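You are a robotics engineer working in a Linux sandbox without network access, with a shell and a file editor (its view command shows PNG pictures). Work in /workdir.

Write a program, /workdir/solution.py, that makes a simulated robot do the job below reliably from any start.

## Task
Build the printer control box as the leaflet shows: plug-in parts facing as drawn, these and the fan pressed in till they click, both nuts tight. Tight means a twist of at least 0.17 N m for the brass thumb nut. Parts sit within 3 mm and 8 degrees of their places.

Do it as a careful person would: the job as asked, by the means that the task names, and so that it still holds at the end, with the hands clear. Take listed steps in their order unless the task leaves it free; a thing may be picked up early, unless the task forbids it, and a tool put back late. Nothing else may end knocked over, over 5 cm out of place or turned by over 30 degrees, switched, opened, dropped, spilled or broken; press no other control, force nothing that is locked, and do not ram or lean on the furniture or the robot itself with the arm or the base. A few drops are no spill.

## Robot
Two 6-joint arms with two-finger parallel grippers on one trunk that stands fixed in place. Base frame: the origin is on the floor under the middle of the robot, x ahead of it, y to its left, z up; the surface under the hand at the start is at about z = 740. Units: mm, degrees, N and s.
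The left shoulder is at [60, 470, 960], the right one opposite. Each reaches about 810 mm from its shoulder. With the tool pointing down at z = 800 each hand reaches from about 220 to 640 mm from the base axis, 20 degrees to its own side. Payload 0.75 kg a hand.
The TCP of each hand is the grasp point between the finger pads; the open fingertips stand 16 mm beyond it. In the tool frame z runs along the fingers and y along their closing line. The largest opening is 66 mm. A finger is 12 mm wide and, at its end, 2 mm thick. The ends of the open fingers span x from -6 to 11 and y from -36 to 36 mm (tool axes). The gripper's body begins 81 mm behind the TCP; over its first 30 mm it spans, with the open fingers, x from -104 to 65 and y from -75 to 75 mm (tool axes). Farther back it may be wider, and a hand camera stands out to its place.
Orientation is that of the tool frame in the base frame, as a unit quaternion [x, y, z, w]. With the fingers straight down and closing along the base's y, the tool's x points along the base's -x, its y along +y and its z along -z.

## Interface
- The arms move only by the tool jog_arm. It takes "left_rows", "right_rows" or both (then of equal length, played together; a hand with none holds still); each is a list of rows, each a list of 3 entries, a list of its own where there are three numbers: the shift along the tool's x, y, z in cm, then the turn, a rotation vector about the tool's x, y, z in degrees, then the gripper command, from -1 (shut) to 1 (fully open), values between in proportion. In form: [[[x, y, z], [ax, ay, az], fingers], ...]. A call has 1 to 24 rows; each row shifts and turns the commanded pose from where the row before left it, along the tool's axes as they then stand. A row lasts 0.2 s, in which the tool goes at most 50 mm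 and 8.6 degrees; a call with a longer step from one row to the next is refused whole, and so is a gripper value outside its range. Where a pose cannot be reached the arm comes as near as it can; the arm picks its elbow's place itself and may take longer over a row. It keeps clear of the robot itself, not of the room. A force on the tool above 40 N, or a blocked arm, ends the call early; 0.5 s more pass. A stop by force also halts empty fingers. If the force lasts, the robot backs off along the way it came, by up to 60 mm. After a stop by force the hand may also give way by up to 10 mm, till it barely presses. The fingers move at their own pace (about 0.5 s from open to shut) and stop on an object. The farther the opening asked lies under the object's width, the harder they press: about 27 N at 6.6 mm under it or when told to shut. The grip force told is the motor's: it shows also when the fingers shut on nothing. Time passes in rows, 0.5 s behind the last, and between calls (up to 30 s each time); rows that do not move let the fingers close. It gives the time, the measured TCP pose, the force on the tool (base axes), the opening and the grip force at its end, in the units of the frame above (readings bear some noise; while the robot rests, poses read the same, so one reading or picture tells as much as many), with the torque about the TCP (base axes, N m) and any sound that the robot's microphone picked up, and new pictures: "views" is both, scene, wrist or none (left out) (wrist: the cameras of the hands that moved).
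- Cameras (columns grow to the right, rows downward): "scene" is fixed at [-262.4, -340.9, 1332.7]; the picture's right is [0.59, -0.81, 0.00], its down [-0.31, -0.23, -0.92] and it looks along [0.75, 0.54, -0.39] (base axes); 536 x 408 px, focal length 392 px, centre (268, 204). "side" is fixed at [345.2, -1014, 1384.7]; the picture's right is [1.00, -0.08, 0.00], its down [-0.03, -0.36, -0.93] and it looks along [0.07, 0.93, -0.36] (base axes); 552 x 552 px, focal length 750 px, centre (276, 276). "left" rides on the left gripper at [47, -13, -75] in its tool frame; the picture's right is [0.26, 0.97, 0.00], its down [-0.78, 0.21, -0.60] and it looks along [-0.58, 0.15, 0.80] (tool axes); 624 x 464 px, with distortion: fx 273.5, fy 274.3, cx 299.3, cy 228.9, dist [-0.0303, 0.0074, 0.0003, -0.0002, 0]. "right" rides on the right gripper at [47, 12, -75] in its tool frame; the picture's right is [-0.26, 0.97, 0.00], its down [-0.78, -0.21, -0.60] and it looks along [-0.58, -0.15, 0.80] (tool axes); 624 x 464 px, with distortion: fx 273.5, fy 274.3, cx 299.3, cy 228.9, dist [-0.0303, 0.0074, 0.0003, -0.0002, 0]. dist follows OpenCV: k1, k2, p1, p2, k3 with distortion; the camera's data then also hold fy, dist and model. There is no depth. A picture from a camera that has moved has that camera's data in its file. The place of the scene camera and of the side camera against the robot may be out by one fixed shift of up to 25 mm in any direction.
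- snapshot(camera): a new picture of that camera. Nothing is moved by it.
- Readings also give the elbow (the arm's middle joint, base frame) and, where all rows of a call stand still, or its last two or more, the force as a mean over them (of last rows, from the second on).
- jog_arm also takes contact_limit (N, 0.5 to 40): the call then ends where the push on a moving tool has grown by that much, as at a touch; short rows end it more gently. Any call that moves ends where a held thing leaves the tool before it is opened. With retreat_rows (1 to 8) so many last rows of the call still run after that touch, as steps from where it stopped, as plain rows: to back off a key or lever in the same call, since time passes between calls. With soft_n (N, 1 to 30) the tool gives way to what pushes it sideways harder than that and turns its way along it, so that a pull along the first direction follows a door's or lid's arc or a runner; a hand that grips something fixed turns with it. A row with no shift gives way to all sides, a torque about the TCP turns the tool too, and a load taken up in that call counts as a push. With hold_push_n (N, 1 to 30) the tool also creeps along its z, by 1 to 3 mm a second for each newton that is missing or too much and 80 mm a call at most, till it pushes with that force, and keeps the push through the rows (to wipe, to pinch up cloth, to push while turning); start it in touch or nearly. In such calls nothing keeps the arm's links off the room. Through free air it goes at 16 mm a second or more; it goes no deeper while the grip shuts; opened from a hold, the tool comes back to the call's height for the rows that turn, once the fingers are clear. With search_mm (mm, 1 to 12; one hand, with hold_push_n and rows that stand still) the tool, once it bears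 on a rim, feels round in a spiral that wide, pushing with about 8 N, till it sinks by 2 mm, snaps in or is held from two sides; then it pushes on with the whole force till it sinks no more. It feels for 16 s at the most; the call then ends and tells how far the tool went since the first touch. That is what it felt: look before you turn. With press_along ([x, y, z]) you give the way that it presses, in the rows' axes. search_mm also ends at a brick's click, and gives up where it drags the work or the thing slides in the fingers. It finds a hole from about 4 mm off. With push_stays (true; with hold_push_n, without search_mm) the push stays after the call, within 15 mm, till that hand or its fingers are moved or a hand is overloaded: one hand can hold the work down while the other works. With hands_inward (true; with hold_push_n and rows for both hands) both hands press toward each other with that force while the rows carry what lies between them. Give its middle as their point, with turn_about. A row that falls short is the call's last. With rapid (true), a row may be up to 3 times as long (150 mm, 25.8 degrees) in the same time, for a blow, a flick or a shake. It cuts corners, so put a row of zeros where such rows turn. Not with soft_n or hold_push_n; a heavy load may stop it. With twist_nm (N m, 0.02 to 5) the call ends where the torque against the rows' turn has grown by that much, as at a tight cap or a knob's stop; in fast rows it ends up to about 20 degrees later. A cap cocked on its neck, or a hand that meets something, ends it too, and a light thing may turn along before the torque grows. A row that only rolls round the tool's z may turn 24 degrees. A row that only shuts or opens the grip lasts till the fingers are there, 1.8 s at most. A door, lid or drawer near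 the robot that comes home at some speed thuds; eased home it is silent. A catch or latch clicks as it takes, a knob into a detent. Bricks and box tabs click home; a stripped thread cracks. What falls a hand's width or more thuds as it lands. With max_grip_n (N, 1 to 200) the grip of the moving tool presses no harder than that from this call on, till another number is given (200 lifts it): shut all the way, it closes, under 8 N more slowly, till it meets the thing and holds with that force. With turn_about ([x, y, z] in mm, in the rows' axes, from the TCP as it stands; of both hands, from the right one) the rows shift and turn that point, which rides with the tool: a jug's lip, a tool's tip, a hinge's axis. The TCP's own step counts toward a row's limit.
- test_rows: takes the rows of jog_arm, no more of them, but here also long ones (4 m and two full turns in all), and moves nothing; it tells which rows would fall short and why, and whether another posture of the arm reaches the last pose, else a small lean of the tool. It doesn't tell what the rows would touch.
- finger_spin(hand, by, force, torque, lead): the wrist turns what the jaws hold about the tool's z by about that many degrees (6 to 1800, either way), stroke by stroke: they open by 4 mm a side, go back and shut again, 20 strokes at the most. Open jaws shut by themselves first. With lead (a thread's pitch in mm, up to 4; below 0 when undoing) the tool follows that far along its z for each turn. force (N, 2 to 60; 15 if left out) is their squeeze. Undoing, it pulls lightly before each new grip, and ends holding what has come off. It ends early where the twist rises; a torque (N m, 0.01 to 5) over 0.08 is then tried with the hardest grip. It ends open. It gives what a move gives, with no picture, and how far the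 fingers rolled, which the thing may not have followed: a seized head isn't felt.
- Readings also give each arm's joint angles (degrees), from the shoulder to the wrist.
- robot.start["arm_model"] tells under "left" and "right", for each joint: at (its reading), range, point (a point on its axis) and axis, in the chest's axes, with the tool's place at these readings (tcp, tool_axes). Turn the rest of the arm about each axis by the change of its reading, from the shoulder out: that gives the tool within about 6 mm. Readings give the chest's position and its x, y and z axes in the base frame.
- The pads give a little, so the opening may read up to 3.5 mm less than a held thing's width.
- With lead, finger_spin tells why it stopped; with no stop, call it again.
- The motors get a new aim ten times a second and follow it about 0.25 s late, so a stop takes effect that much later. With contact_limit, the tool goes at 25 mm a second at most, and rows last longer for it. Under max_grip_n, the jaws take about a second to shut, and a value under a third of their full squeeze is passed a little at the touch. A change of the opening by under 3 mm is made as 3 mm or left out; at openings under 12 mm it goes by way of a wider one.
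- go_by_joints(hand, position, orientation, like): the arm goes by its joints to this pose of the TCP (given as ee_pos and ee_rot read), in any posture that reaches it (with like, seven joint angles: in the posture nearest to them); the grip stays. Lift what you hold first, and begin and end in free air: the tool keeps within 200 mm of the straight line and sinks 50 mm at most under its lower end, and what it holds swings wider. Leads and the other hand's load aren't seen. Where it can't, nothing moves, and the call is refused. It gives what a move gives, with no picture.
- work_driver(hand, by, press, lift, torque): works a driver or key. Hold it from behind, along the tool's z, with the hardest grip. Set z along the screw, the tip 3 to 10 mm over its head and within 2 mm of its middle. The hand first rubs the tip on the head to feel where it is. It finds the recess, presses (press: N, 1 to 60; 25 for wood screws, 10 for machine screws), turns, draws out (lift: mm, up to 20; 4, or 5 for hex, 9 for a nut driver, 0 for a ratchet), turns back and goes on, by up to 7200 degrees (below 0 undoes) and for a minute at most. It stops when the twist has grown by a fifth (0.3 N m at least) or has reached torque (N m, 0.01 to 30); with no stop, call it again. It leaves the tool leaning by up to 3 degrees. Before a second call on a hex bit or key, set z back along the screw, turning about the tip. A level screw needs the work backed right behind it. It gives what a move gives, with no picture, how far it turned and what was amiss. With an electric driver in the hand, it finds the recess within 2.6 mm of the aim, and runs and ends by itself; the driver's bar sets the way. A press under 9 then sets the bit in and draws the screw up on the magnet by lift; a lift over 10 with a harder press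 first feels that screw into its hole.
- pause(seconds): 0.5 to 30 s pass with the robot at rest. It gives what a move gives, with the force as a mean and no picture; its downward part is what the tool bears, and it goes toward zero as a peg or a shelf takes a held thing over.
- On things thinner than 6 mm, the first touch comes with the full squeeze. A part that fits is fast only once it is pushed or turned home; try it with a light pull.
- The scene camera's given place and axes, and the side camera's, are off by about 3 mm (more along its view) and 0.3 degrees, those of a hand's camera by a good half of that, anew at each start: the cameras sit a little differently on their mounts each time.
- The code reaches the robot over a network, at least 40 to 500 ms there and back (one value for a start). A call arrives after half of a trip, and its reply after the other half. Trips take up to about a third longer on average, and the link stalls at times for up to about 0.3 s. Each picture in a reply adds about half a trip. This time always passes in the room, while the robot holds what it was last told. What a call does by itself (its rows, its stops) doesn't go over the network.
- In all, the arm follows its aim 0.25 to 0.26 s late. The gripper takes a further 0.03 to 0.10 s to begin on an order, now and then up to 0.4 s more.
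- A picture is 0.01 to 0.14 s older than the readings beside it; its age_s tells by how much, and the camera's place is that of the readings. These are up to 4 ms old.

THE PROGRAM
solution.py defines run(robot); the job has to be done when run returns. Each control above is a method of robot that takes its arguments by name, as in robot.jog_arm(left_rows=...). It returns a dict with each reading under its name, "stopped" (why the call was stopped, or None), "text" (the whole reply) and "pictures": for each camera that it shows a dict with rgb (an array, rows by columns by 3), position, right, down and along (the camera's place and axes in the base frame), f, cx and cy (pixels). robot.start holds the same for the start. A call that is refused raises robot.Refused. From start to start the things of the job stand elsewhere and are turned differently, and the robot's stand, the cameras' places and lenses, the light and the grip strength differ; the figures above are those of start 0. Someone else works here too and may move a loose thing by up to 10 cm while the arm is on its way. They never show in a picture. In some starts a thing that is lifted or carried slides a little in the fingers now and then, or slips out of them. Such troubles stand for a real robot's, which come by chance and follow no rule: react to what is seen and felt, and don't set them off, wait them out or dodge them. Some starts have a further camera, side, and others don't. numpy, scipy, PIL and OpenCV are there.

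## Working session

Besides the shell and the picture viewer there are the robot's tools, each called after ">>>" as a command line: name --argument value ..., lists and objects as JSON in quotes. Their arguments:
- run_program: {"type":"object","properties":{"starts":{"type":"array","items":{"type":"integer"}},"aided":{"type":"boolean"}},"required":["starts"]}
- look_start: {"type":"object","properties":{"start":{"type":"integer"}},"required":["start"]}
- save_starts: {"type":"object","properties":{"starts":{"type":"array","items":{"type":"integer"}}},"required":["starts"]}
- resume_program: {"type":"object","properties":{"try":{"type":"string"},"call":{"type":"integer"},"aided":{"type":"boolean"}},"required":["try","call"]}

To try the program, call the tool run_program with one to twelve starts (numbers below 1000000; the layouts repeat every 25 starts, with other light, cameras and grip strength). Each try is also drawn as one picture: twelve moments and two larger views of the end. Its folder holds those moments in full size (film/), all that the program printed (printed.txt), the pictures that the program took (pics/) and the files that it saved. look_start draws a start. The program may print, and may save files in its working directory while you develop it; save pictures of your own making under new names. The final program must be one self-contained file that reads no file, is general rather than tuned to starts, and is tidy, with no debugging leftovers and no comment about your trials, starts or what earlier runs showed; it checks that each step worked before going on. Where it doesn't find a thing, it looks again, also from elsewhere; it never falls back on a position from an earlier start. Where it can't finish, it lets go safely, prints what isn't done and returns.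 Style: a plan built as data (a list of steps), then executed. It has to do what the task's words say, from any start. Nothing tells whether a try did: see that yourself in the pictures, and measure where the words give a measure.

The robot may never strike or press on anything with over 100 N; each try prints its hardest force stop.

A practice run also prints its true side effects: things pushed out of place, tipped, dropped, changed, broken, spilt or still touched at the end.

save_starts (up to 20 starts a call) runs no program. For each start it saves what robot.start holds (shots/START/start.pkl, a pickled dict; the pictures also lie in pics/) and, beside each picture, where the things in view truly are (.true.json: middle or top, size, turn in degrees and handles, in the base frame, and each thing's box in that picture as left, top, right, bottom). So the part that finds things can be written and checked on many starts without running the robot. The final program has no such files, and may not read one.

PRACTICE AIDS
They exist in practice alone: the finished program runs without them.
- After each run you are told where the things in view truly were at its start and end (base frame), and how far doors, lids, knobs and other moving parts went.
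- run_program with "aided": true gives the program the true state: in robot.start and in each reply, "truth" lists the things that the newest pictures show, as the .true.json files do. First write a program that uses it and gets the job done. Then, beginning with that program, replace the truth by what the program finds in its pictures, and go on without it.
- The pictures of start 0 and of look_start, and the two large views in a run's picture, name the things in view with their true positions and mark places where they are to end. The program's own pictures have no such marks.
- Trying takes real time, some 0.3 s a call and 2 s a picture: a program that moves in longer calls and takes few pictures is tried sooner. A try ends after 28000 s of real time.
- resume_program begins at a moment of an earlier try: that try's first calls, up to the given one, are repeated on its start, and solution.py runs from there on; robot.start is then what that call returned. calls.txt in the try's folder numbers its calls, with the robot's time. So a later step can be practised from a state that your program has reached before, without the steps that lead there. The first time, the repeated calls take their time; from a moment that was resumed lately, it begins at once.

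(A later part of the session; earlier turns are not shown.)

```bash
cd /workdir && cat src/i_planner.py; cat exp/dev.py
```

```text
# ---------------------------------------------------------------- choosing grasps

PINCH = np.array([3.9, 0.0, 12.0])
STEEPEST_LEAN = 55.0
HOVER = 28.0

# Where each thing can be pinched: heading of the closing line, the point between the fingers, width, and a cost.
PINCHES = {
    "case": [(90, (0, -56, 10), 3, 0)],
    "main board": [(90, (0, 0, 10), 14, 0), (0, (0, 0, 10), 26, 0.3)],
    "hood": [(0, (0, 0, 39), 46.6, 0), (90, (0, 0, 39), 46.6, 0)],
    "driver": [(90, (0, 0, 11.8), 21, 0), (0, (0, 1, 11.8), 15, 0.3)],
    "radio": [(0, (0, 0, 17), 21, 0), (90, (0, 0, 28), 1.7, 2)],
    "red fuse": [(90, (0, 0, 14), 19, 0), (0, (0, 0, 14), 5, 0.5)],
    "blue fuse": [(90, (0, 0, 14), 19, 0), (0, (0, 0, 14), 5, 0.5)],
    "green plug": [(90, (0, 0, 14.5), 12, 0), (0, (0, 0, 14.5), 21, 0)],
    "orange plug": [(90, (0, 0, 14.5), 12, 0), (0, (0, 0, 14.5), 12, 0)],
    "nut": [(closing, (0, 0, 8), 23.6, 0) for closing in range(15, 180, 30)],
    "fan": [(0, (0, 0, 16), 40, 0), (90, (0, 0, 16), 40, 0)],
}
# The tilts about x and y in which a part stays when it is set down on its way, each with a cost.
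RESTS = {
    "driver": {(0, 0): 0, (0, 95): 0.5, (0, -95): 0.5, (-94, 0): 0.5, (123, 0): 0.5, (180, 0): 1},
    "radio": {(0, 0): 5, (90, 0): 1, (-90, 0): 1},
    "red fuse": {(0, 0): 7, (0, 90): 0.5, (0, -90): 0.5},
    "blue fuse": {(0, 0): 7, (0, 90): 0.5, (0, -90): 0.5},
    "green plug": {(0, 0): 0, (90, 0): 0.5, (-90, 0): 0.5, (0, 90): 1, (0, -90): 1},
    "orange plug": {(0, 0): 0, (90, 0): 0.5, (-90, 0): 0.5, (0, 90): 0.5, (0, -90): 0.5},
    "nut": {(0, 0): 0, (90, 0): 3, (-90, 0): 3},
    "fan": {(0, 0): 0, (90, 0): 1, (-90, 0): 1, (0, 90): 1, (0, -90): 1},
}
# The tilts from which a part that is let go rights itself.
SELF_RIGHTING = {"driver": [(0, 7), (0, -7), (15, 0), (28, 0), (-15, 0)],
                 "green plug": [(7, 0), (-7, 0), (0, 20), (0, -20)], "orange plug": [(7, 0), (-7, 0), (0, 9), (0, -9)]}
Way = namedtuple("Way", "hand grasp opening width start goal rest")


@functools.lru_cache(maxsize=None)
def grasps(kind):
    """Tool poses in a thing's frame, with the width that each grips and its cost."""
    pinch = PINCH * (kind != "nut", 1, 1)
    table = [(pose(point) @ turn(z=closing - 90) @ turn(y=lean) @ DOWN @ turn(z=side) @ pose(-pinch), width, cost)
             for closing, point, width, cost in PINCHES[kind] for lean in np.arange(-180, 180, 7.5) for side in (0, 180)]
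    return [np.array(column) for column in zip(*table)]


def lean_of(tools):
    return angle(tools[..., :3, 2], -UP)


def way_out(tool):
    """The direction nearest to upward in which open fingers slide off what lies between them."""
    return unit(UP - tool[:3, 1] * tool[2, 1])


def posture_costs(hand, tools):
    """What it costs to work with the tool at each of these poses; infinite where the arm cannot."""
    q, lean = hand.chain.solve(tools), lean_of(tools)
    spare = np.minimum(q - JOINT_RANGE[0], JOINT_RANGE[1] - q).min(-1)
    corners = np.concatenate([box("black", *spans)[1] for spans in GRIPPER_BLOCKS])
    lowest = (tools[..., 2, :3] @ corners.T).min(-1) + tools[..., 2, 3]
    possible = (spare > 2) & (lean < STEEPEST_LEAN) & (lowest > BENCH + 4) & hand.reaches(shift(z=HOVER + 10) @ tools)
    return np.where(possible, (lean / 45) ** 2 + 0.15 * np.maximum(10 - spare, 0), np.inf)


def seating_costs(hand, kind, tools):
    """A part is best built in with the tool upright and the camera above it; a nut only so."""
    sight = angle(tools[..., :3, :3] @ (hand.camera.mount[:3, 3] - PINCH), UP)
    costs = (lean_of(tools) / 30) ** 2 + np.maximum(sight - 40, 0) / 10
    return np.where(lean_of(tools) < (4 if kind == "nut" else 90), costs, np.inf)


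class Planner:
    """Chooses the hand and the grasp that take a thing to its goal, at once or by way of a rest."""

    def __init__(self, bench, hands):
        self.bench, self.hands = bench, hands

    def room(self, thing, T, tool, opening):
        """The least spare room round the hand at this pose, with the thing at T."""
        points, needs = hand_points(round(opening))
        points = carry(tool, points)
        room = np.minimum(self.bench.room(points, [thing]), thing.shape.distance(carry(inverse(T), points), FAR) + 1)
        return (room - needs).min()

    def fit_in(self, thing, T, grasp, width):
        """How the fingers get round a thing at T: cost, the grasp raised off the ground, and the opening."""
        tool, options = T @ grasp, [(np.inf, grasp, width)]
        out = way_out(tool)
        lowest_tip = carry(tool, [(-1, 0, 16.6), (8.8, 0, 16.6)]) @ out
        depth = (carry(T, thing.shape.corners) @ out).max() - lowest_tip.min()
        for play, cost in ((11, 0), (6, 1)):
            for rise in np.arange(0, min(depth - 3, 7), 0.75):
                if self.room(thing, T, pose(rise * out) @ tool, width + play) > 0:
                    room = min(self.room(thing, T, pose((rise + up) * out) @ tool, width + play) for up in (3.5, 12))
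                    if room > 0:
                        options.append((cost + max(3 - room, 0) + 0.1 * rise,
                                        inverse(T) @ pose(rise * out) @ tool, width + play))
                    break
            if options[-1][0] < 1:
                break
        return min(options, key=lambda option: option[0])

    def free_spots(self, thing, near, keep_off=None):
        """Level places with room all round, on the bench or on a flat top, that lie near these points."""
        cells, spots, rooms = GROUND[::3, ::3].reshape(-1, 2), [], []
        tops = [(board, 8) for board in self.bench.all("module board", "hood board")]
        tops += [(hood, 33) for hood in self.bench.all("hood") if hood.seat is not None]
        radius = thing.shape.half.max() + 4
        ring = prism("black", 0, 0, [0], 1)[1]
        for top, height in [(None, 0)] + tops:
            if top:
                inside = (np.abs((cells - top.T[:2, 3]) @ top.T[:2, :2]) < top.shape.half[:2] - radius).all(-1)
            else:
                inside = cells[:, 0] > self.bench.front + 35
            points = np.c_[cells, np.full(len(cells), top.T[2, 3] + height if top else BENCH)][inside]
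            points = points[np.min([norm(points - point) for point in near], axis=0) < 260]
            clear = [self.bench.room((points[:, None] + reach * ring + 3 * UP).reshape(-1, 3), [thing]).reshape(-1, 12).min(1) > 1
                     for reach in radius * np.array([0.4, 0.8, 1.2, 1.6, 2.0, 2.4])]
            spots.append(points)
            rooms.append(np.cumprod(clear, axis=0).sum(0))
        spots, rooms = np.concatenate(spots), np.concatenate(rooms)
        usable = (rooms >= 3) & (keep_off.shape.distance(spots, FAR) > radius + 10 if keep_off else True)
        spots, rooms, chosen = spots[usable], rooms[usable], []
        stretches = [np.maximum(norm(spots[:, :2] - hand.chain.shoulder[:2]) - 560, 0) for hand in self.hands]
        for point, stretch in itertools.product(near, stretches + [np.maximum(*stretches)]):
            chosen.append(np.argmin(norm(spots - point) + 3 * stretch - 30 * rooms))
        return spots[sorted(set(chosen))]

    def rests(self, thing, spots):
        """How a part can be set down at these places: its pose when let go, its pose at rest, and a cost."""
        def standing(tilt):
            T = turn(*tilt) @ pose(-thing.shape.middle)
            return shift(z=-carry(T, thing.shape.corners)[:, 2].min()) @ T

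        choices = [(standing(tilt), standing(tilt), cost) for tilt, cost in RESTS.get(thing.kind, {}).items()]
        choices += [(standing(tilt), pose(), 1.0) for tilt in SELF_RIGHTING.get(thing.kind, [])]
        places = [pose(spot) @ turn(z=yaw) for spot in spots for yaw in range(0, 360, 30)]
        return [(place @ let_go, place @ at_rest, 1.5 + cost + norm(place[:3, 3] - thing.middle) / 400)
                for place in places for let_go, at_rest, cost in choices]

    def let_go_cost(self, thing, T, grasp, width):
        low, high = (self.room(thing, T, shift(z=up) @ T @ grasp, width + 5) for up in (0.5, 4))
        return max(3 - high, 0) if low > 0 else np.inf

    def way(self, thing, goals, seated=True):
        """The first move of the cheapest chain that takes a thing to one of the goals, by way of rests if need be.

        A stop is the thing's pose, a goal or a rest; it has a pose of arrival and one of departure. A grasp's
        room at a pose is worked out only once the cheapest chain passes there.
        """
        tools, widths, own_costs = grasps(thing.kind)
        stops = [(thing.T, thing.T, np.inf)] + [(goal, goal, 0) for goal in goals]
        stops += self.rests(thing, self.free_spots(thing, [thing.middle, goals[0][:3, 3]]))
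        arrivals, departures, stays = (np.array(column) for column in zip(*stops))
        poses, index = np.unique(np.r_[arrivals, departures].round(6), axis=0, return_inverse=True)
        come, go = index.reshape(2, -1)
        ends = np.arange(len(goals)) + 1
        costs = np.array([posture_costs(hand, poses[:, None] @ tools) for hand in self.hands]) + own_costs / 2
        costs[:, go[0]] += sum(3 * (angle(tools[:, :3, 0], tried[:3, 0]) < 20) for tried in thing.tried)
        if seated:
            costs[:, come[ends]] += [seating_costs(hand, thing.kind, arrivals[ends, None] @ tools) for hand in self.hands]
        checked = {}
        while True:
            values, onward = np.full(len(stops), np.inf), []
            for _ in range(4):
                values[ends] = 0
                onward.append(costs[:, come] + (stays + values)[:, None])
                values = (costs + onward[-1].min(1, keepdims=True)).min((0, 2))[go]
            if values[0] == np.inf:
                raise Trouble("no hand can get a grip on the %s" % thing.kind)
            chain, here = [], 0
            while here not in ends:
                totals = onward.pop()
                h, k = np.unravel_index((costs[:, go[here]] + totals.min(1)).argmin(), costs[:, 0].shape)
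                chain.append((h, k, here, totals[h, :, k].argmin()))
                here = chain[-1][3]
            unchecked = {(one, k) for _, k, a, b in chain for one in (go[a], come[b])} - set(checked)
            if not unchecked:
                h, k, _, stop = chain[0]
                log('way', thing.kind, int(angle(thing.T[:3, 2], UP)), values[0], [(self.hands[h].name, int(widths[k]), int(lean_of(departures[a] @ tools[k])), int(lean_of(arrivals[b] @ tools[k])), arrivals[b, :3, 3].astype(int).tolist(), int(angle(arrivals[b, :3, 2], UP))) for h, k, a, b in chain], len(checked))  # dev
                return Way(self.hands[h], *checked[go[0], k][1:], widths[k], thing.T, arrivals[stop],
                           None if stop in ends else departures[stop])
            for one, k in unchecked:
                if seated and one in come[ends]:
                    checked[one, k] = [self.let_go_cost(thing, poses[one], tools[k], widths[k])]
                else:
                    checked[one, k] = self.fit_in(thing, poses[one], tools[k], widths[k])
                costs[:, one, k] += checked[one, k][0]


# ---- development wrapper
import pickle,time,traceback
np.set_printoptions(suppress=True,linewidth=200,precision=1)
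LOG=None
def log(*a):
    s=' '.join(f'{v:.2f}' if isinstance(v,(float,np.floating)) else ' '.join(str(v).split()).replace('[ ','[') for v in a)
    print(f'#{Recorder.n}',s,file=LOG,flush=True)
def brief(T): return f'{T[:3,3]} r{rotvec(T)}'
class Recorder:
    n=0; truth=None
    def __init__(s,robot):
        s.robot=robot; s.start=robot.start; s.Refused=robot.Refused; s.f=open('calls.pkl','wb'); s.keep('start',{},robot.start)
    def keep(s,name,k,r):
        r=dict(r); r['pictures']={c:{a:b for a,b in p.items() if a!='rgb'} for c,p in (r.get('pictures') or {}).items()}
        if r.get('truth'): Recorder.truth=r['truth']
        if r.get('stopped'): log('!! STOPPED',r['stopped'])
        pickle.dump((name,k,r,{a.name:(np.array(a.command),np.array(a.offsets)) for a in ARMS}),s.f); s.f.flush()
        ex=[l for l in r['text'].split('\n') if not l.startswith(('left_','right_','time','chest')) and 'joints allow' not in l and 'stops so far' not in l and 'picture' not in l and l not in('','taken')]
        if ex and name!='start': log('!!',ex)
    def __getattr__(s,name):
        def call(**k):
            if Recorder.n>CFG.get('cap',3000): raise RuntimeError('call cap')
            try: r=getattr(s.robot,name)(**k)
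            except s.Refused as e: log('REFUSED',name,e); raise
            Recorder.n+=1; s.keep(name,k,r); return r
        return call
ARMS=[]
_init=Arm.__init__
def _i(s,*a): _init(s,*a); ARMS.append(s)
Arm.__init__=_i
_run=run
def run(robot):
    global LOG
    LOG=open('log.txt','w'); t=time.time(); rec=Recorder(robot); CFG.update(eval(open('/workdir/cfg.txt').read()))
    if robot.start['time']>0:
        src=CFG['from']; first=pickle.load(open(f'/workdir/runs/{src[0]}/start.pkl','rb')); rec.start={**first,**robot.pause(seconds=.5),'pictures':first['pictures']}; Recorder.n+=1; rec.keep('pause',{},rec.start)
    else: CFG['from']=None
    pickle.dump(rec.start,open('start.pkl','wb'))
    try: _run(rec)
    except Exception: log(traceback.format_exc()[-900:]); print('CRASH')
    save('end',False)
    log('real',time.time()-t,'cpu',time.process_time())
STATE=[]
KINDN={'motor driver':'driver','radio module':'radio','red blade fuse':'red fuse','blue blade fuse':'blue fuse','green terminal plug':'green plug','orange terminal plug':'orange plug','brass thumb nut':'nut','case fan':'fan','main board':'main board','control case':'case','case hood':'hood','module board':'module board','hood board':'hood board'}
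def save(tag,shots=True):
    f=STATE[0]; T=f.bench.things
    d=dict(n=Recorder.n,things=[{k:v for k,v in vars(t).items() if k!='shape'} for t in T],obst=[o.shape.solids[0][1] for o in f.bench.obstacles],front=f.bench.front,
      hands=[dict(offsets=h.offsets,command=h.command,jaws=h.jaws,mount=h.camera.mount,gain=h.camera.gain,reading=h.reading,held=T.index(h.held) if h.held in T else None,grip=h.grip) for h in f.hands],
      shots=[(f.hands.index(s.hand),cv2.imencode('.png',s.image)[1],s.reading,s.opening) for s in f.shots] if shots else [],extra=STATE[1:])
    pickle.dump(d,open(f'state_{tag}.pkl','wb'))
def restore(f,path):
    d=pickle.load(open(path,'rb')); b=f.bench; b.front=d['front']; b.obstacles=[obstacle(c) for c in d['obst']]; b.things=[]
    for t in d['things']: b.things.append(Thing(t['kind'],t['T'])); vars(b.things[-1]).update(t)
    for h,e in zip(f.hands,d['hands']):
        h.offsets,h.command,h.jaws,h.camera.mount,h.camera.gain,h.grip=[e[k] for k in('offsets','command','jaws','mount','gain','grip')]; h.held=None if e['held'] is None else b.things[e['held']]
    f.shots=[Shot(f.hands[k],cv2.imdecode(im,1),q,o) for k,im,q,o in d['shots']]
    return d
def report(bench):
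    log('front',bench.front,[h.offsets for h in ARMS])
    for t in bench.things: log(t.kind,t.middle,'yaw',round(heading(t.T[:3,0])),'tilt',round(angle(t.T[:3,2],UP)),'up',t.T[2,:3])
CFG={}
def skip(b,number):
    src=CFG['from']
    if not STATE:
        STATE.extend([b.finder,{}])
        if src:
            d=restore(b.finder,f'/workdir/runs/{src[0]}/state_{src[1]}.pkl'); b.bench.one('case').seat=pose()
            if d['extra']: vars(b).update(d['extra'][0])
    STATE[1]={k:v for k,v in vars(b).items() if k in('case_home',)}
    if src and number<src[2] or number in CFG.get('skip',()): return True
    if number<=CFG.get('last',99)+1: save(number,number<=2); log('== STEP',number,PLAN[number].words)
    return number>CFG.get('last',99)
LAST={}
_shoot=Hand.shoot
def _s(h): LAST[h.name]=_shoot(h); return LAST[h.name]
Hand.shoot=_s
def dump(tag,hand,thing,fit):
    s=LAST[hand.name]; v=hand.chain.forward(s.reading+hand.offsets)
    with open('fits.pkl','ab') as f: pickle.dump(dict(n=Recorder.n,tag=tag,hand=hand.name,kind=thing.kind,T=fit.T,tool=v,mount=hand.camera.mount,gain=hand.camera.gain,opening=s.opening,edges=fit.edges,png=cv2.imencode('.jpg',s.image,[1,98,cv2.IMWRITE_JPEG_SAMPLING_FACTOR,cv2.IMWRITE_JPEG_SAMPLING_FACTOR_444])[1]),f)

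def true_gap(thing,seat,case):
    L=Recorder.truth or []; C=[t for t in L if t['name']==('main board' if seat[2,3]<14 and thing.kind in SMALL else 'control case')] or [t for t in L if t['name']=='case hood']; M=[t for t in L if KINDN.get(t['name'])==thing.kind]
    if not C or not M: return None
    T=shift(*C[0]['centre'][:2],740)@turn(z=C[0]['yaw'])@seat; m=carry(T,thing.shape.middle); t=min(M,key=lambda t:norm(t['centre']-m))
    return f"{t['centre']-m} yaw{wrap(t['yaw']-heading(T[:3,0])):.0f} tilt{t['tilt']} case{[int(v) for v in C[0]['centre'][:2]]}{C[0]['yaw']:.0f}"
```

```bash
cd /workdir && cat src/b_vision.py
```

```text
# ---------------------------------------------------------------- pictures and shapes

# Each material's spread of tint and its colours from shade to glare, with the bench balanced to BENCH_COLOUR.
BENCH_COLOUR = np.array([190.0, 155.0, 110.0])
PALETTE = {
    "wood": (0.02, "50381f 805f3d 9c7b50 b49060 b8966b c09f76 caac85 dcc098"),
    "fibre": (0.02, "44301e 63462d 7a5e44 815f41 8b6a4b 9d7852 a9845d b8956f"),
    "black": (0.03, "090807 101710 1d150f 1e1b19 1c2019 332f2c 383028 45403b 534f4b 6b665e 737373 908d8e"),
    "grey": (0.025, "6b5e50 837360 8d8b8f be9f91 baab96 bdb09f b8b0aa 9a9488 dcd0c0 f5ecdd"),
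    "blue": (0.06, "0b131e 0a1931 0c2232 222837 162e51 283e61 2d548d 465c80 4775ac 7798ba 2c62b4 a0c0e8"),
    "purple": (0.07, "2c1830 38184c 523565 6a5376 5f2d8c"),
    "red": (0.06, "53140e 461910 ae2c23 a3372d 994136 c83028 d87068"),
    "green": (0.042, "294521 323f1f 46874a 4c844b 658a58 60945c 4ca856 80c084"),
    "circuit": (0.04, "182c1a 26502f 315938 3a553a 496045 6b7c63 3c7448"),
    "orange": (0.055, "4f1f08 76330c 6f3719 a1501f b16030 dc7430 e89058"),
    "brass": (0.04, "3d2b0f 583a14 6e420f 7a5925 98701c ae8639 c8a352 e9cc84"),
}
COLOUR = {name: k for k, name in enumerate([*PALETTE, "steel"])}


def colour_table():
    """For every colour, in steps of four levels: the chance of each material. Steel may mirror anything."""
    def features(rgb, width):
        r, g, b = np.log(rgb + 20.0).T
        return np.c_[(r - g) / width, (b - g) / width, (r + g + b) / 0.55].astype(np.float32)

    densities = []
    for width, codes in PALETTE.values():
        grid = features(np.indices((64, 64, 64)).reshape(3, -1).T * 4 + 2, width)
        swatches = features(np.reshape(list(bytes.fromhex(codes)), (-1, 3)), width)
        densities.append(np.mean([(1 + norm(grid - one) ** 2 / 6) ** -4.5 for one in swatches], axis=0) / width ** 2)
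    densities = np.array(densities).T
    shares = densities * [0.4 if name in ("wood", "fibre") else 0.05 for name in PALETTE]
    chances = densities / (densities + shares.sum(1, keepdims=True) - shares + 1e-3)
    steel = np.maximum(chances[:, COLOUR["grey"]], 0.6 - 0.4 * chances[:, COLOUR["black"]])
    return np.c_[chances, steel].astype(np.float32)


CHANCES = colour_table()


class Shape:
    """A thing made of convex solids, each given as (colour, corner points)."""

    def __init__(self, solids, spacing=1.0):
        self.solids = solids  # dev
        self.faces, self.first_faces, normals, colours, edges = [], [], [], [], {}
        for number, (colour, corners) in enumerate(solids):
            self.first_faces.append(len(self.faces))
            planes = ConvexHull(corners).equations
            for plane in planes[np.unique(np.round(planes, 4) + 0.0, axis=0, return_index=True)[1]]:
                ring = np.flatnonzero(np.abs(corners @ plane[:3] + plane[3]) < 0.02)
                spokes = corners[ring] - corners[ring].mean(0)
                ring = ring[np.argsort(np.arctan2(spokes @ np.cross(plane[:3], spokes[0]), spokes @ spokes[0]))]
                for a, b in zip(ring, np.roll(ring, -1)):
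                    edge = edges.setdefault((number, min(a, b), max(a, b)), [corners[a], corners[b]])
                    edge.append(len(self.faces))
                self.faces.append(corners[ring])
                normals.append(plane[:3])
                colours.append(COLOUR[colour])
        self.normals, self.colours = np.array(normals), np.array(colours)
        self.anchors = np.array([face[0] for face in self.faces])
        self.corners = np.concatenate(self.faces)
        self.starts = np.cumsum([0] + [len(face) for face in self.faces])
        points, tangents, sides = [], [], []
        for a, b, *pair in edges.values():
            count = int(round(norm(b - a) / spacing))
            for k in range(count):
                points.append(a + (b - a) * (k + 0.5) / count)
                tangents.append(unit(b - a))
                sides.append((pair[0], pair[-1]))
        self.points, self.tangents, self.sides = np.array(points), np.array(tangents), np.array(sides)
        self.middle = (self.corners.min(0) + self.corners.max(0)) / 2
        self.half = np.ptp(self.corners, axis=0) / 2

    def distance(self, points, far):
        """How far at least each point is from the shape (below zero: inside), up to `far`."""
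        distances = np.full(len(points), float(far))
        near = np.flatnonzero((np.abs(points - self.middle) < self.half + far).all(1))
        if len(near):
            heights = self.normals @ points[near].T - np.sum(self.normals * self.anchors, axis=1)[:, None]
            distances[near] = np.min([faces.max(0) for faces in np.split(heights, self.first_faces[1:])], axis=0)
        return np.minimum(distances, far)


def box(colour, x, y, z):
    """A block from its three ranges; a single number is a width about zero."""
    spans = [(-s / 2, s / 2) if np.isscalar(s) else s for s in (x, y, z)]
    return colour, np.array(list(itertools.product(*spans)), float)


def prism(colour, x, y, z, radius, sides=12):
    angles = 2 * np.pi * np.arange(sides) / sides
    return colour, np.array([(x + radius * np.cos(a), y + radius * np.sin(a), h) for a in angles for h in z])


def frame(colour, x, y, z, length, width, wall):
    """Four walls round a pocket of this length and width."""
    a, b = length / 2, width / 2
    return ([box(colour, sorted((x + s * a, x + s * (a + wall))), (y - b - wall, y + b + wall), z) for s in (-1, 1)]
            + [box(colour, (x - a, x + a), sorted((y + s * b, y + s * (b + wall))), z) for s in (-1, 1)])


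class Lens:
    def __init__(self, picture):
        self.height, self.width = picture["rgb"].shape[:2]
        self.focal = np.array([picture["f"], picture.get("fy", picture["f"])])
        self.centre = np.array([picture["cx"], picture["cy"]])
        matrix = np.array([[self.focal[0], 0, self.centre[0]], [0, self.focal[1], self.centre[1]], [0, 0, 1]])
        self.maps = cv2.initUndistortRectifyMap(matrix, np.array(picture.get("dist", np.zeros(5)), float), None,
                                                matrix, (self.width, self.height), cv2.CV_32FC1)
        self.rays = self.ray(np.dstack(np.meshgrid(np.arange(self.width), np.arange(self.height)))).astype(np.float32)

    def straighten(self, rgb):
        return cv2.remap(rgb, *self.maps, cv2.INTER_CUBIC, borderMode=cv2.BORDER_REPLICATE)

    def project(self, points):
        return points[..., :2] / np.maximum(points[..., 2:], 5.0) * self.focal + self.centre

    def ray(self, pixels):
        flat = (np.asarray(pixels) - self.centre) / self.focal
        return np.concatenate([flat, np.ones_like(flat[..., :1])], axis=-1)

    def render(self, shape, T):
        """Nearness (1 / depth) and face number (-1 for none) at each pixel; T is in the camera's frame."""
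        nearness = np.zeros((self.height, self.width), np.float32)
        faces = np.full(nearness.shape, -1, np.int16)
        pixels = self.project(carry(T, shape.corners))
        normals = shape.normals @ T[:3, :3].T
        offsets = np.sum(normals * carry(T, shape.anchors), axis=1)
        low = np.maximum(np.floor(np.minimum.reduceat(pixels, shape.starts[:-1])), 0).astype(int)
        high = np.minimum(np.maximum.reduceat(pixels, shape.starts[:-1]) + 2, (self.width, self.height)).astype(int)
        for k in np.flatnonzero((offsets < -0.5) & (high > low).all(1)):
            window = np.s_[low[k, 1]:high[k, 1], low[k, 0]:high[k, 0]]
            inside = np.zeros(faces[window].shape, np.uint8)
            ring = pixels[shape.starts[k]:shape.starts[k + 1]] - low[k]
            cv2.fillConvexPoly(inside, np.round(ring * 16).astype(np.int32), 1, shift=4)
            near = self.rays[window] @ (normals[k] / offsets[k]).astype(np.float32)
            front = (inside > 0) & (near > nearness[window])
            nearness[window][front] = near[front]
            faces[window][front] = k
        return nearness, faces


def sample(image, pixels, mode=cv2.INTER_LINEAR):
    pixels = np.asarray(pixels, np.float32)
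    return cv2.remap(image, pixels[..., 0], pixels[..., 1], mode, borderMode=cv2.BORDER_REPLICATE)


def widen(mask, by):
    return cv2.dilate(mask.astype(np.uint8), cv2.getStructuringElement(cv2.MORPH_ELLIPSE, (2 * by + 1,) * 2)) > 0


def spread(position, rotation):
    """A pose covariance from standard deviations, each one number or three."""
    return np.diag(np.r_[np.ones(3) * position, np.ones(3) * rotation] ** 2)


def turned(covariance, T):
    both = np.kron(np.eye(2), T[:3, :3])
    return both @ covariance @ both.T


def about(covariance, pivot):
    """The covariance of a pose whose turns go about a point this far from its origin."""
    lever = np.eye(6)
    lever[:3, 3:] = np.radians(np.cross(np.eye(3), pivot))
    return lever @ covariance @ lever.T


class Fit:
    """A pose, its covariance, and how well the picture bears it out."""

    def __init__(self, T, covariance, edges=0.0, colours=0.0, area=0):
        self.T, self.covariance = T, covariance
        self.edges, self.colours, self.area = edges, colours, area

    def moved(self, by):
        return Fit(by @ self.T, turned(self.covariance, by), self.edges, self.colours, self.area)

    @property
    def merit(self):
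        return (self.colours - 0.35) * self.area * (0.3 + self.edges)


class View:
    """One picture of a hand camera. Poses go in and out in the frame that `camera` is given in."""

    def __init__(self, lens, rgb, camera, hidden):
        self.lens, self.camera, self.hidden = lens, camera, hidden
        self.image = cv2.GaussianBlur(rgb.astype(np.float32), (0, 0), 0.6)
        level = np.clip(self.image / 4, 0, 63).astype(np.int32)
        self.chance = CHANCES[level @ np.array([64 * 64, 64, 1], np.int32)]

    def pixels(self, points):
        return self.lens.project(carry(inverse(self.camera), points))

    def on_level(self, pixels, height):
        rays = self.lens.ray(pixels) @ self.camera[:3, :3].T
        return self.camera[:3, 3] + rays * (height - self.camera[2, 3]) / np.minimum(rays[..., 2:], -1e-3)

    def shows(self, pixels, margin=3):
        size = np.array([self.lens.width, self.lens.height])
        spots = np.clip(np.round(pixels).astype(int), 0, size - 1)
        return ((pixels > margin) & (pixels < size - 1 - margin)).all(-1) & ~self.hidden[spots[..., 1], spots[..., 0]]

    def backdrop(self, things):
        """The nearness and the material (-1 for none) that these things give each pixel."""
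        nearness, colours = np.zeros(self.hidden.shape, np.float32), np.full(self.hidden.shape, -1)
        for thing in things:
            near, faces = self.lens.render(thing.shape, inverse(self.camera) @ thing.T)
            front = near > nearness
            nearness[front], colours[front] = near[front], thing.shape.colours[faces[front]]
        return nearness, colours

    def past(self, things, margin=3):
        """This view without the pixels that these things cover."""
        view = copy.copy(self)
        view.hidden = self.hidden | widen(self.backdrop(things)[1] >= 0, margin)
        return view

    def share(self, shape, T):
        """How much of the shape lies in the free part of the picture."""
        return self.shows(self.pixels(carry(T, shape.points))).mean()

    def outline(self, shape, local):
        """The edge points in sight, their pixels and normals, and the faces on their two sides."""
        nearness, faces = self.lens.render(shape, local)
        points = carry(local, shape.points)
        pixels = self.lens.project(points)
        along = self.lens.project(points + 0.1 * shape.tangents @ local[:3, :3].T) - pixels
        normals = unit(along[:, ::-1] * (1, -1))
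        beside = pixels[:, None] + normals[:, None] * [[-1.3], [1.3]]
        flanks = sample(faces, beside, cv2.INTER_NEAREST)
        a, b = flanks.T
        seen = (self.shows(pixels) & (flanks[:, :, None] == shape.sides[:, None]).any((1, 2))
                & (sample(nearness, beside, cv2.INTER_NEAREST).min(1) * (points[:, 2] - 1) < 1)
                & ((np.minimum(a, b) < 0) | (shape.colours[a] != shape.colours[b])
                   | (np.sum(shape.normals[a] * shape.normals[b], axis=1) < 0.8)))
        return shape.points[seen], pixels[seen], normals[seen], flanks[seen]

    def colour_borders(self, pixels, normals, colours, reach):
        """How far along each normal the first colour gives way to the second (-1: anything else)."""
        steps = np.arange(-reach - 2.5, reach + 3)
        spots = np.round(pixels[:, None] + normals[:, None] * steps[:, None]).astype(int)
        rows, columns = np.clip(spots[..., 1], 0, self.lens.height - 1), np.clip(spots[..., 0], 0, self.lens.width - 1)
        a, b = (self.chance[rows, columns, side[:, None]] for side in colours.T)
        contrast = np.where(colours[:, :1] < 0, 1 - b, a) - np.where(colours[:, 1:] < 0, 1 - a, b)
        response = np.lib.stride_tricks.sliding_window_view(contrast, 6, axis=1) @ (np.array([1, 2, 2, -2, -2, -1]) / 10)
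        offsets = np.arange(-reach, reach + 1)
        best = np.argmax(response * np.exp(-0.5 * (offsets / reach) ** 2), axis=1)
        strength = np.clip(2 * response[np.arange(len(best)), best] - 0.3, 0, 1)
        return offsets[best], strength

    def sharp_borders(self, pixels, normals, reach):
        """How far along each normal the nearest clear edge lies, to a fraction of a pixel."""
        steps = np.arange(-reach - 1, reach + 1.1, 0.5)
        profile = sample(self.image, pixels[:, None] + normals[:, None] * steps[:, None])
        profile = profile ** 2 / (2 * profile.mean(1, keepdims=True) + 1)
        slope = norm(profile[:, 2:] - profile[:, :-2])
        before, here, after = slope[:, :-2], slope[:, 1:-1], slope[:, 2:]
        peaks = (here > before) & (here >= after)
        best = np.argmax(peaks * np.minimum(here, 30) * np.exp(-0.5 * (steps[2:-2] / reach) ** 2), axis=1)
        before, here, after, found = (v[np.arange(len(best)), best] for v in (before, here, after, peaks))
        offsets = steps[2:-2][best] + 0.25 * (before - after) / np.minimum(before - 2 * here + after, -1e-3)
        return offsets * found, np.clip((here - 3) / 8, 0, 1) * found

    def agreement(self, shape, T):
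        """The share of the thing's pixels that have the right colour, and their number."""
        faces = self.lens.render(shape, inverse(self.camera) @ T)[1]
        rows, columns = np.nonzero((faces >= 0) & ~self.hidden)
        if not len(rows):
            return 0.0, 0
        return float(self.chance[rows, columns, shape.colours[faces[rows, columns]]].mean()), len(rows)

    def halo(self, shape, T, colours):
        """How much of these colours shows in a band round the thing."""
        inside = self.lens.render(shape, inverse(self.camera) @ T)[1] >= 0
        band = widen(inside, 8) & ~widen(inside, 3) & ~self.hidden
        return self.chance[band][:, colours].max(-1).sum() / (band.sum() + 1)

    def fit(self, shape, T, covariance, reaches=(8, 5, 3, 2, 2), start=None):
        """Slides the shape onto the picture: first by colours, at two pixels and less by edges."""
        back = inverse(self.camera)
        expected, prior = back @ T, np.linalg.inv(turned(covariance, back))
        local = expected if start is None else back @ start
        for reach in reaches:
            points, pixels, normals, flanks = self.outline(shape, local)
            if len(points) < 12:
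                return Fit(T, covariance)
            if reach > 2:
                colours = np.where(flanks < 0, -1, shape.colours[flanks])
                offsets, strength = self.colour_borders(pixels, normals, colours, reach)
            else:
                offsets, strength = self.sharp_borders(pixels, normals, reach)
            targets = pixels + normals * offsets[:, None]
            worth, outward = 12 / np.sqrt(len(points)), (flanks < 0) @ np.array([-1.0, 1.0])
            for round_ in range(4):
                seen = carry(local, points)
                misses = np.sum((targets - self.lens.project(seen)) * normals, axis=1)
                push = normals * self.lens.focal / seen[:, 2:]
                push = np.c_[push, -np.sum(push * seen[:, :2], axis=1) / seen[:, 2]]
                J = np.c_[push, np.radians(np.cross(seen - local[:3, 3], push))]
                weights = worth * strength / (1 + (misses * (1 + round_) / reach) ** 2)
                # Blur may swell or shrink the whole outline a little, which says nothing of the pose.
                swell = weights * outward
                weighted = J.T * weights - np.outer(J.T @ swell, swell) / (swell @ outward + 12)
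                knowledge = weighted @ J + prior
                local = nudge(local, np.linalg.solve(knowledge, weighted @ misses + prior @ gap(local, expected)))
        edges = float(np.mean(strength * (np.abs(misses) < 0.8)))
        return Fit(local, np.linalg.inv(knowledge), edges,
                   *self.agreement(shape, self.camera @ local)).moved(self.camera)
```

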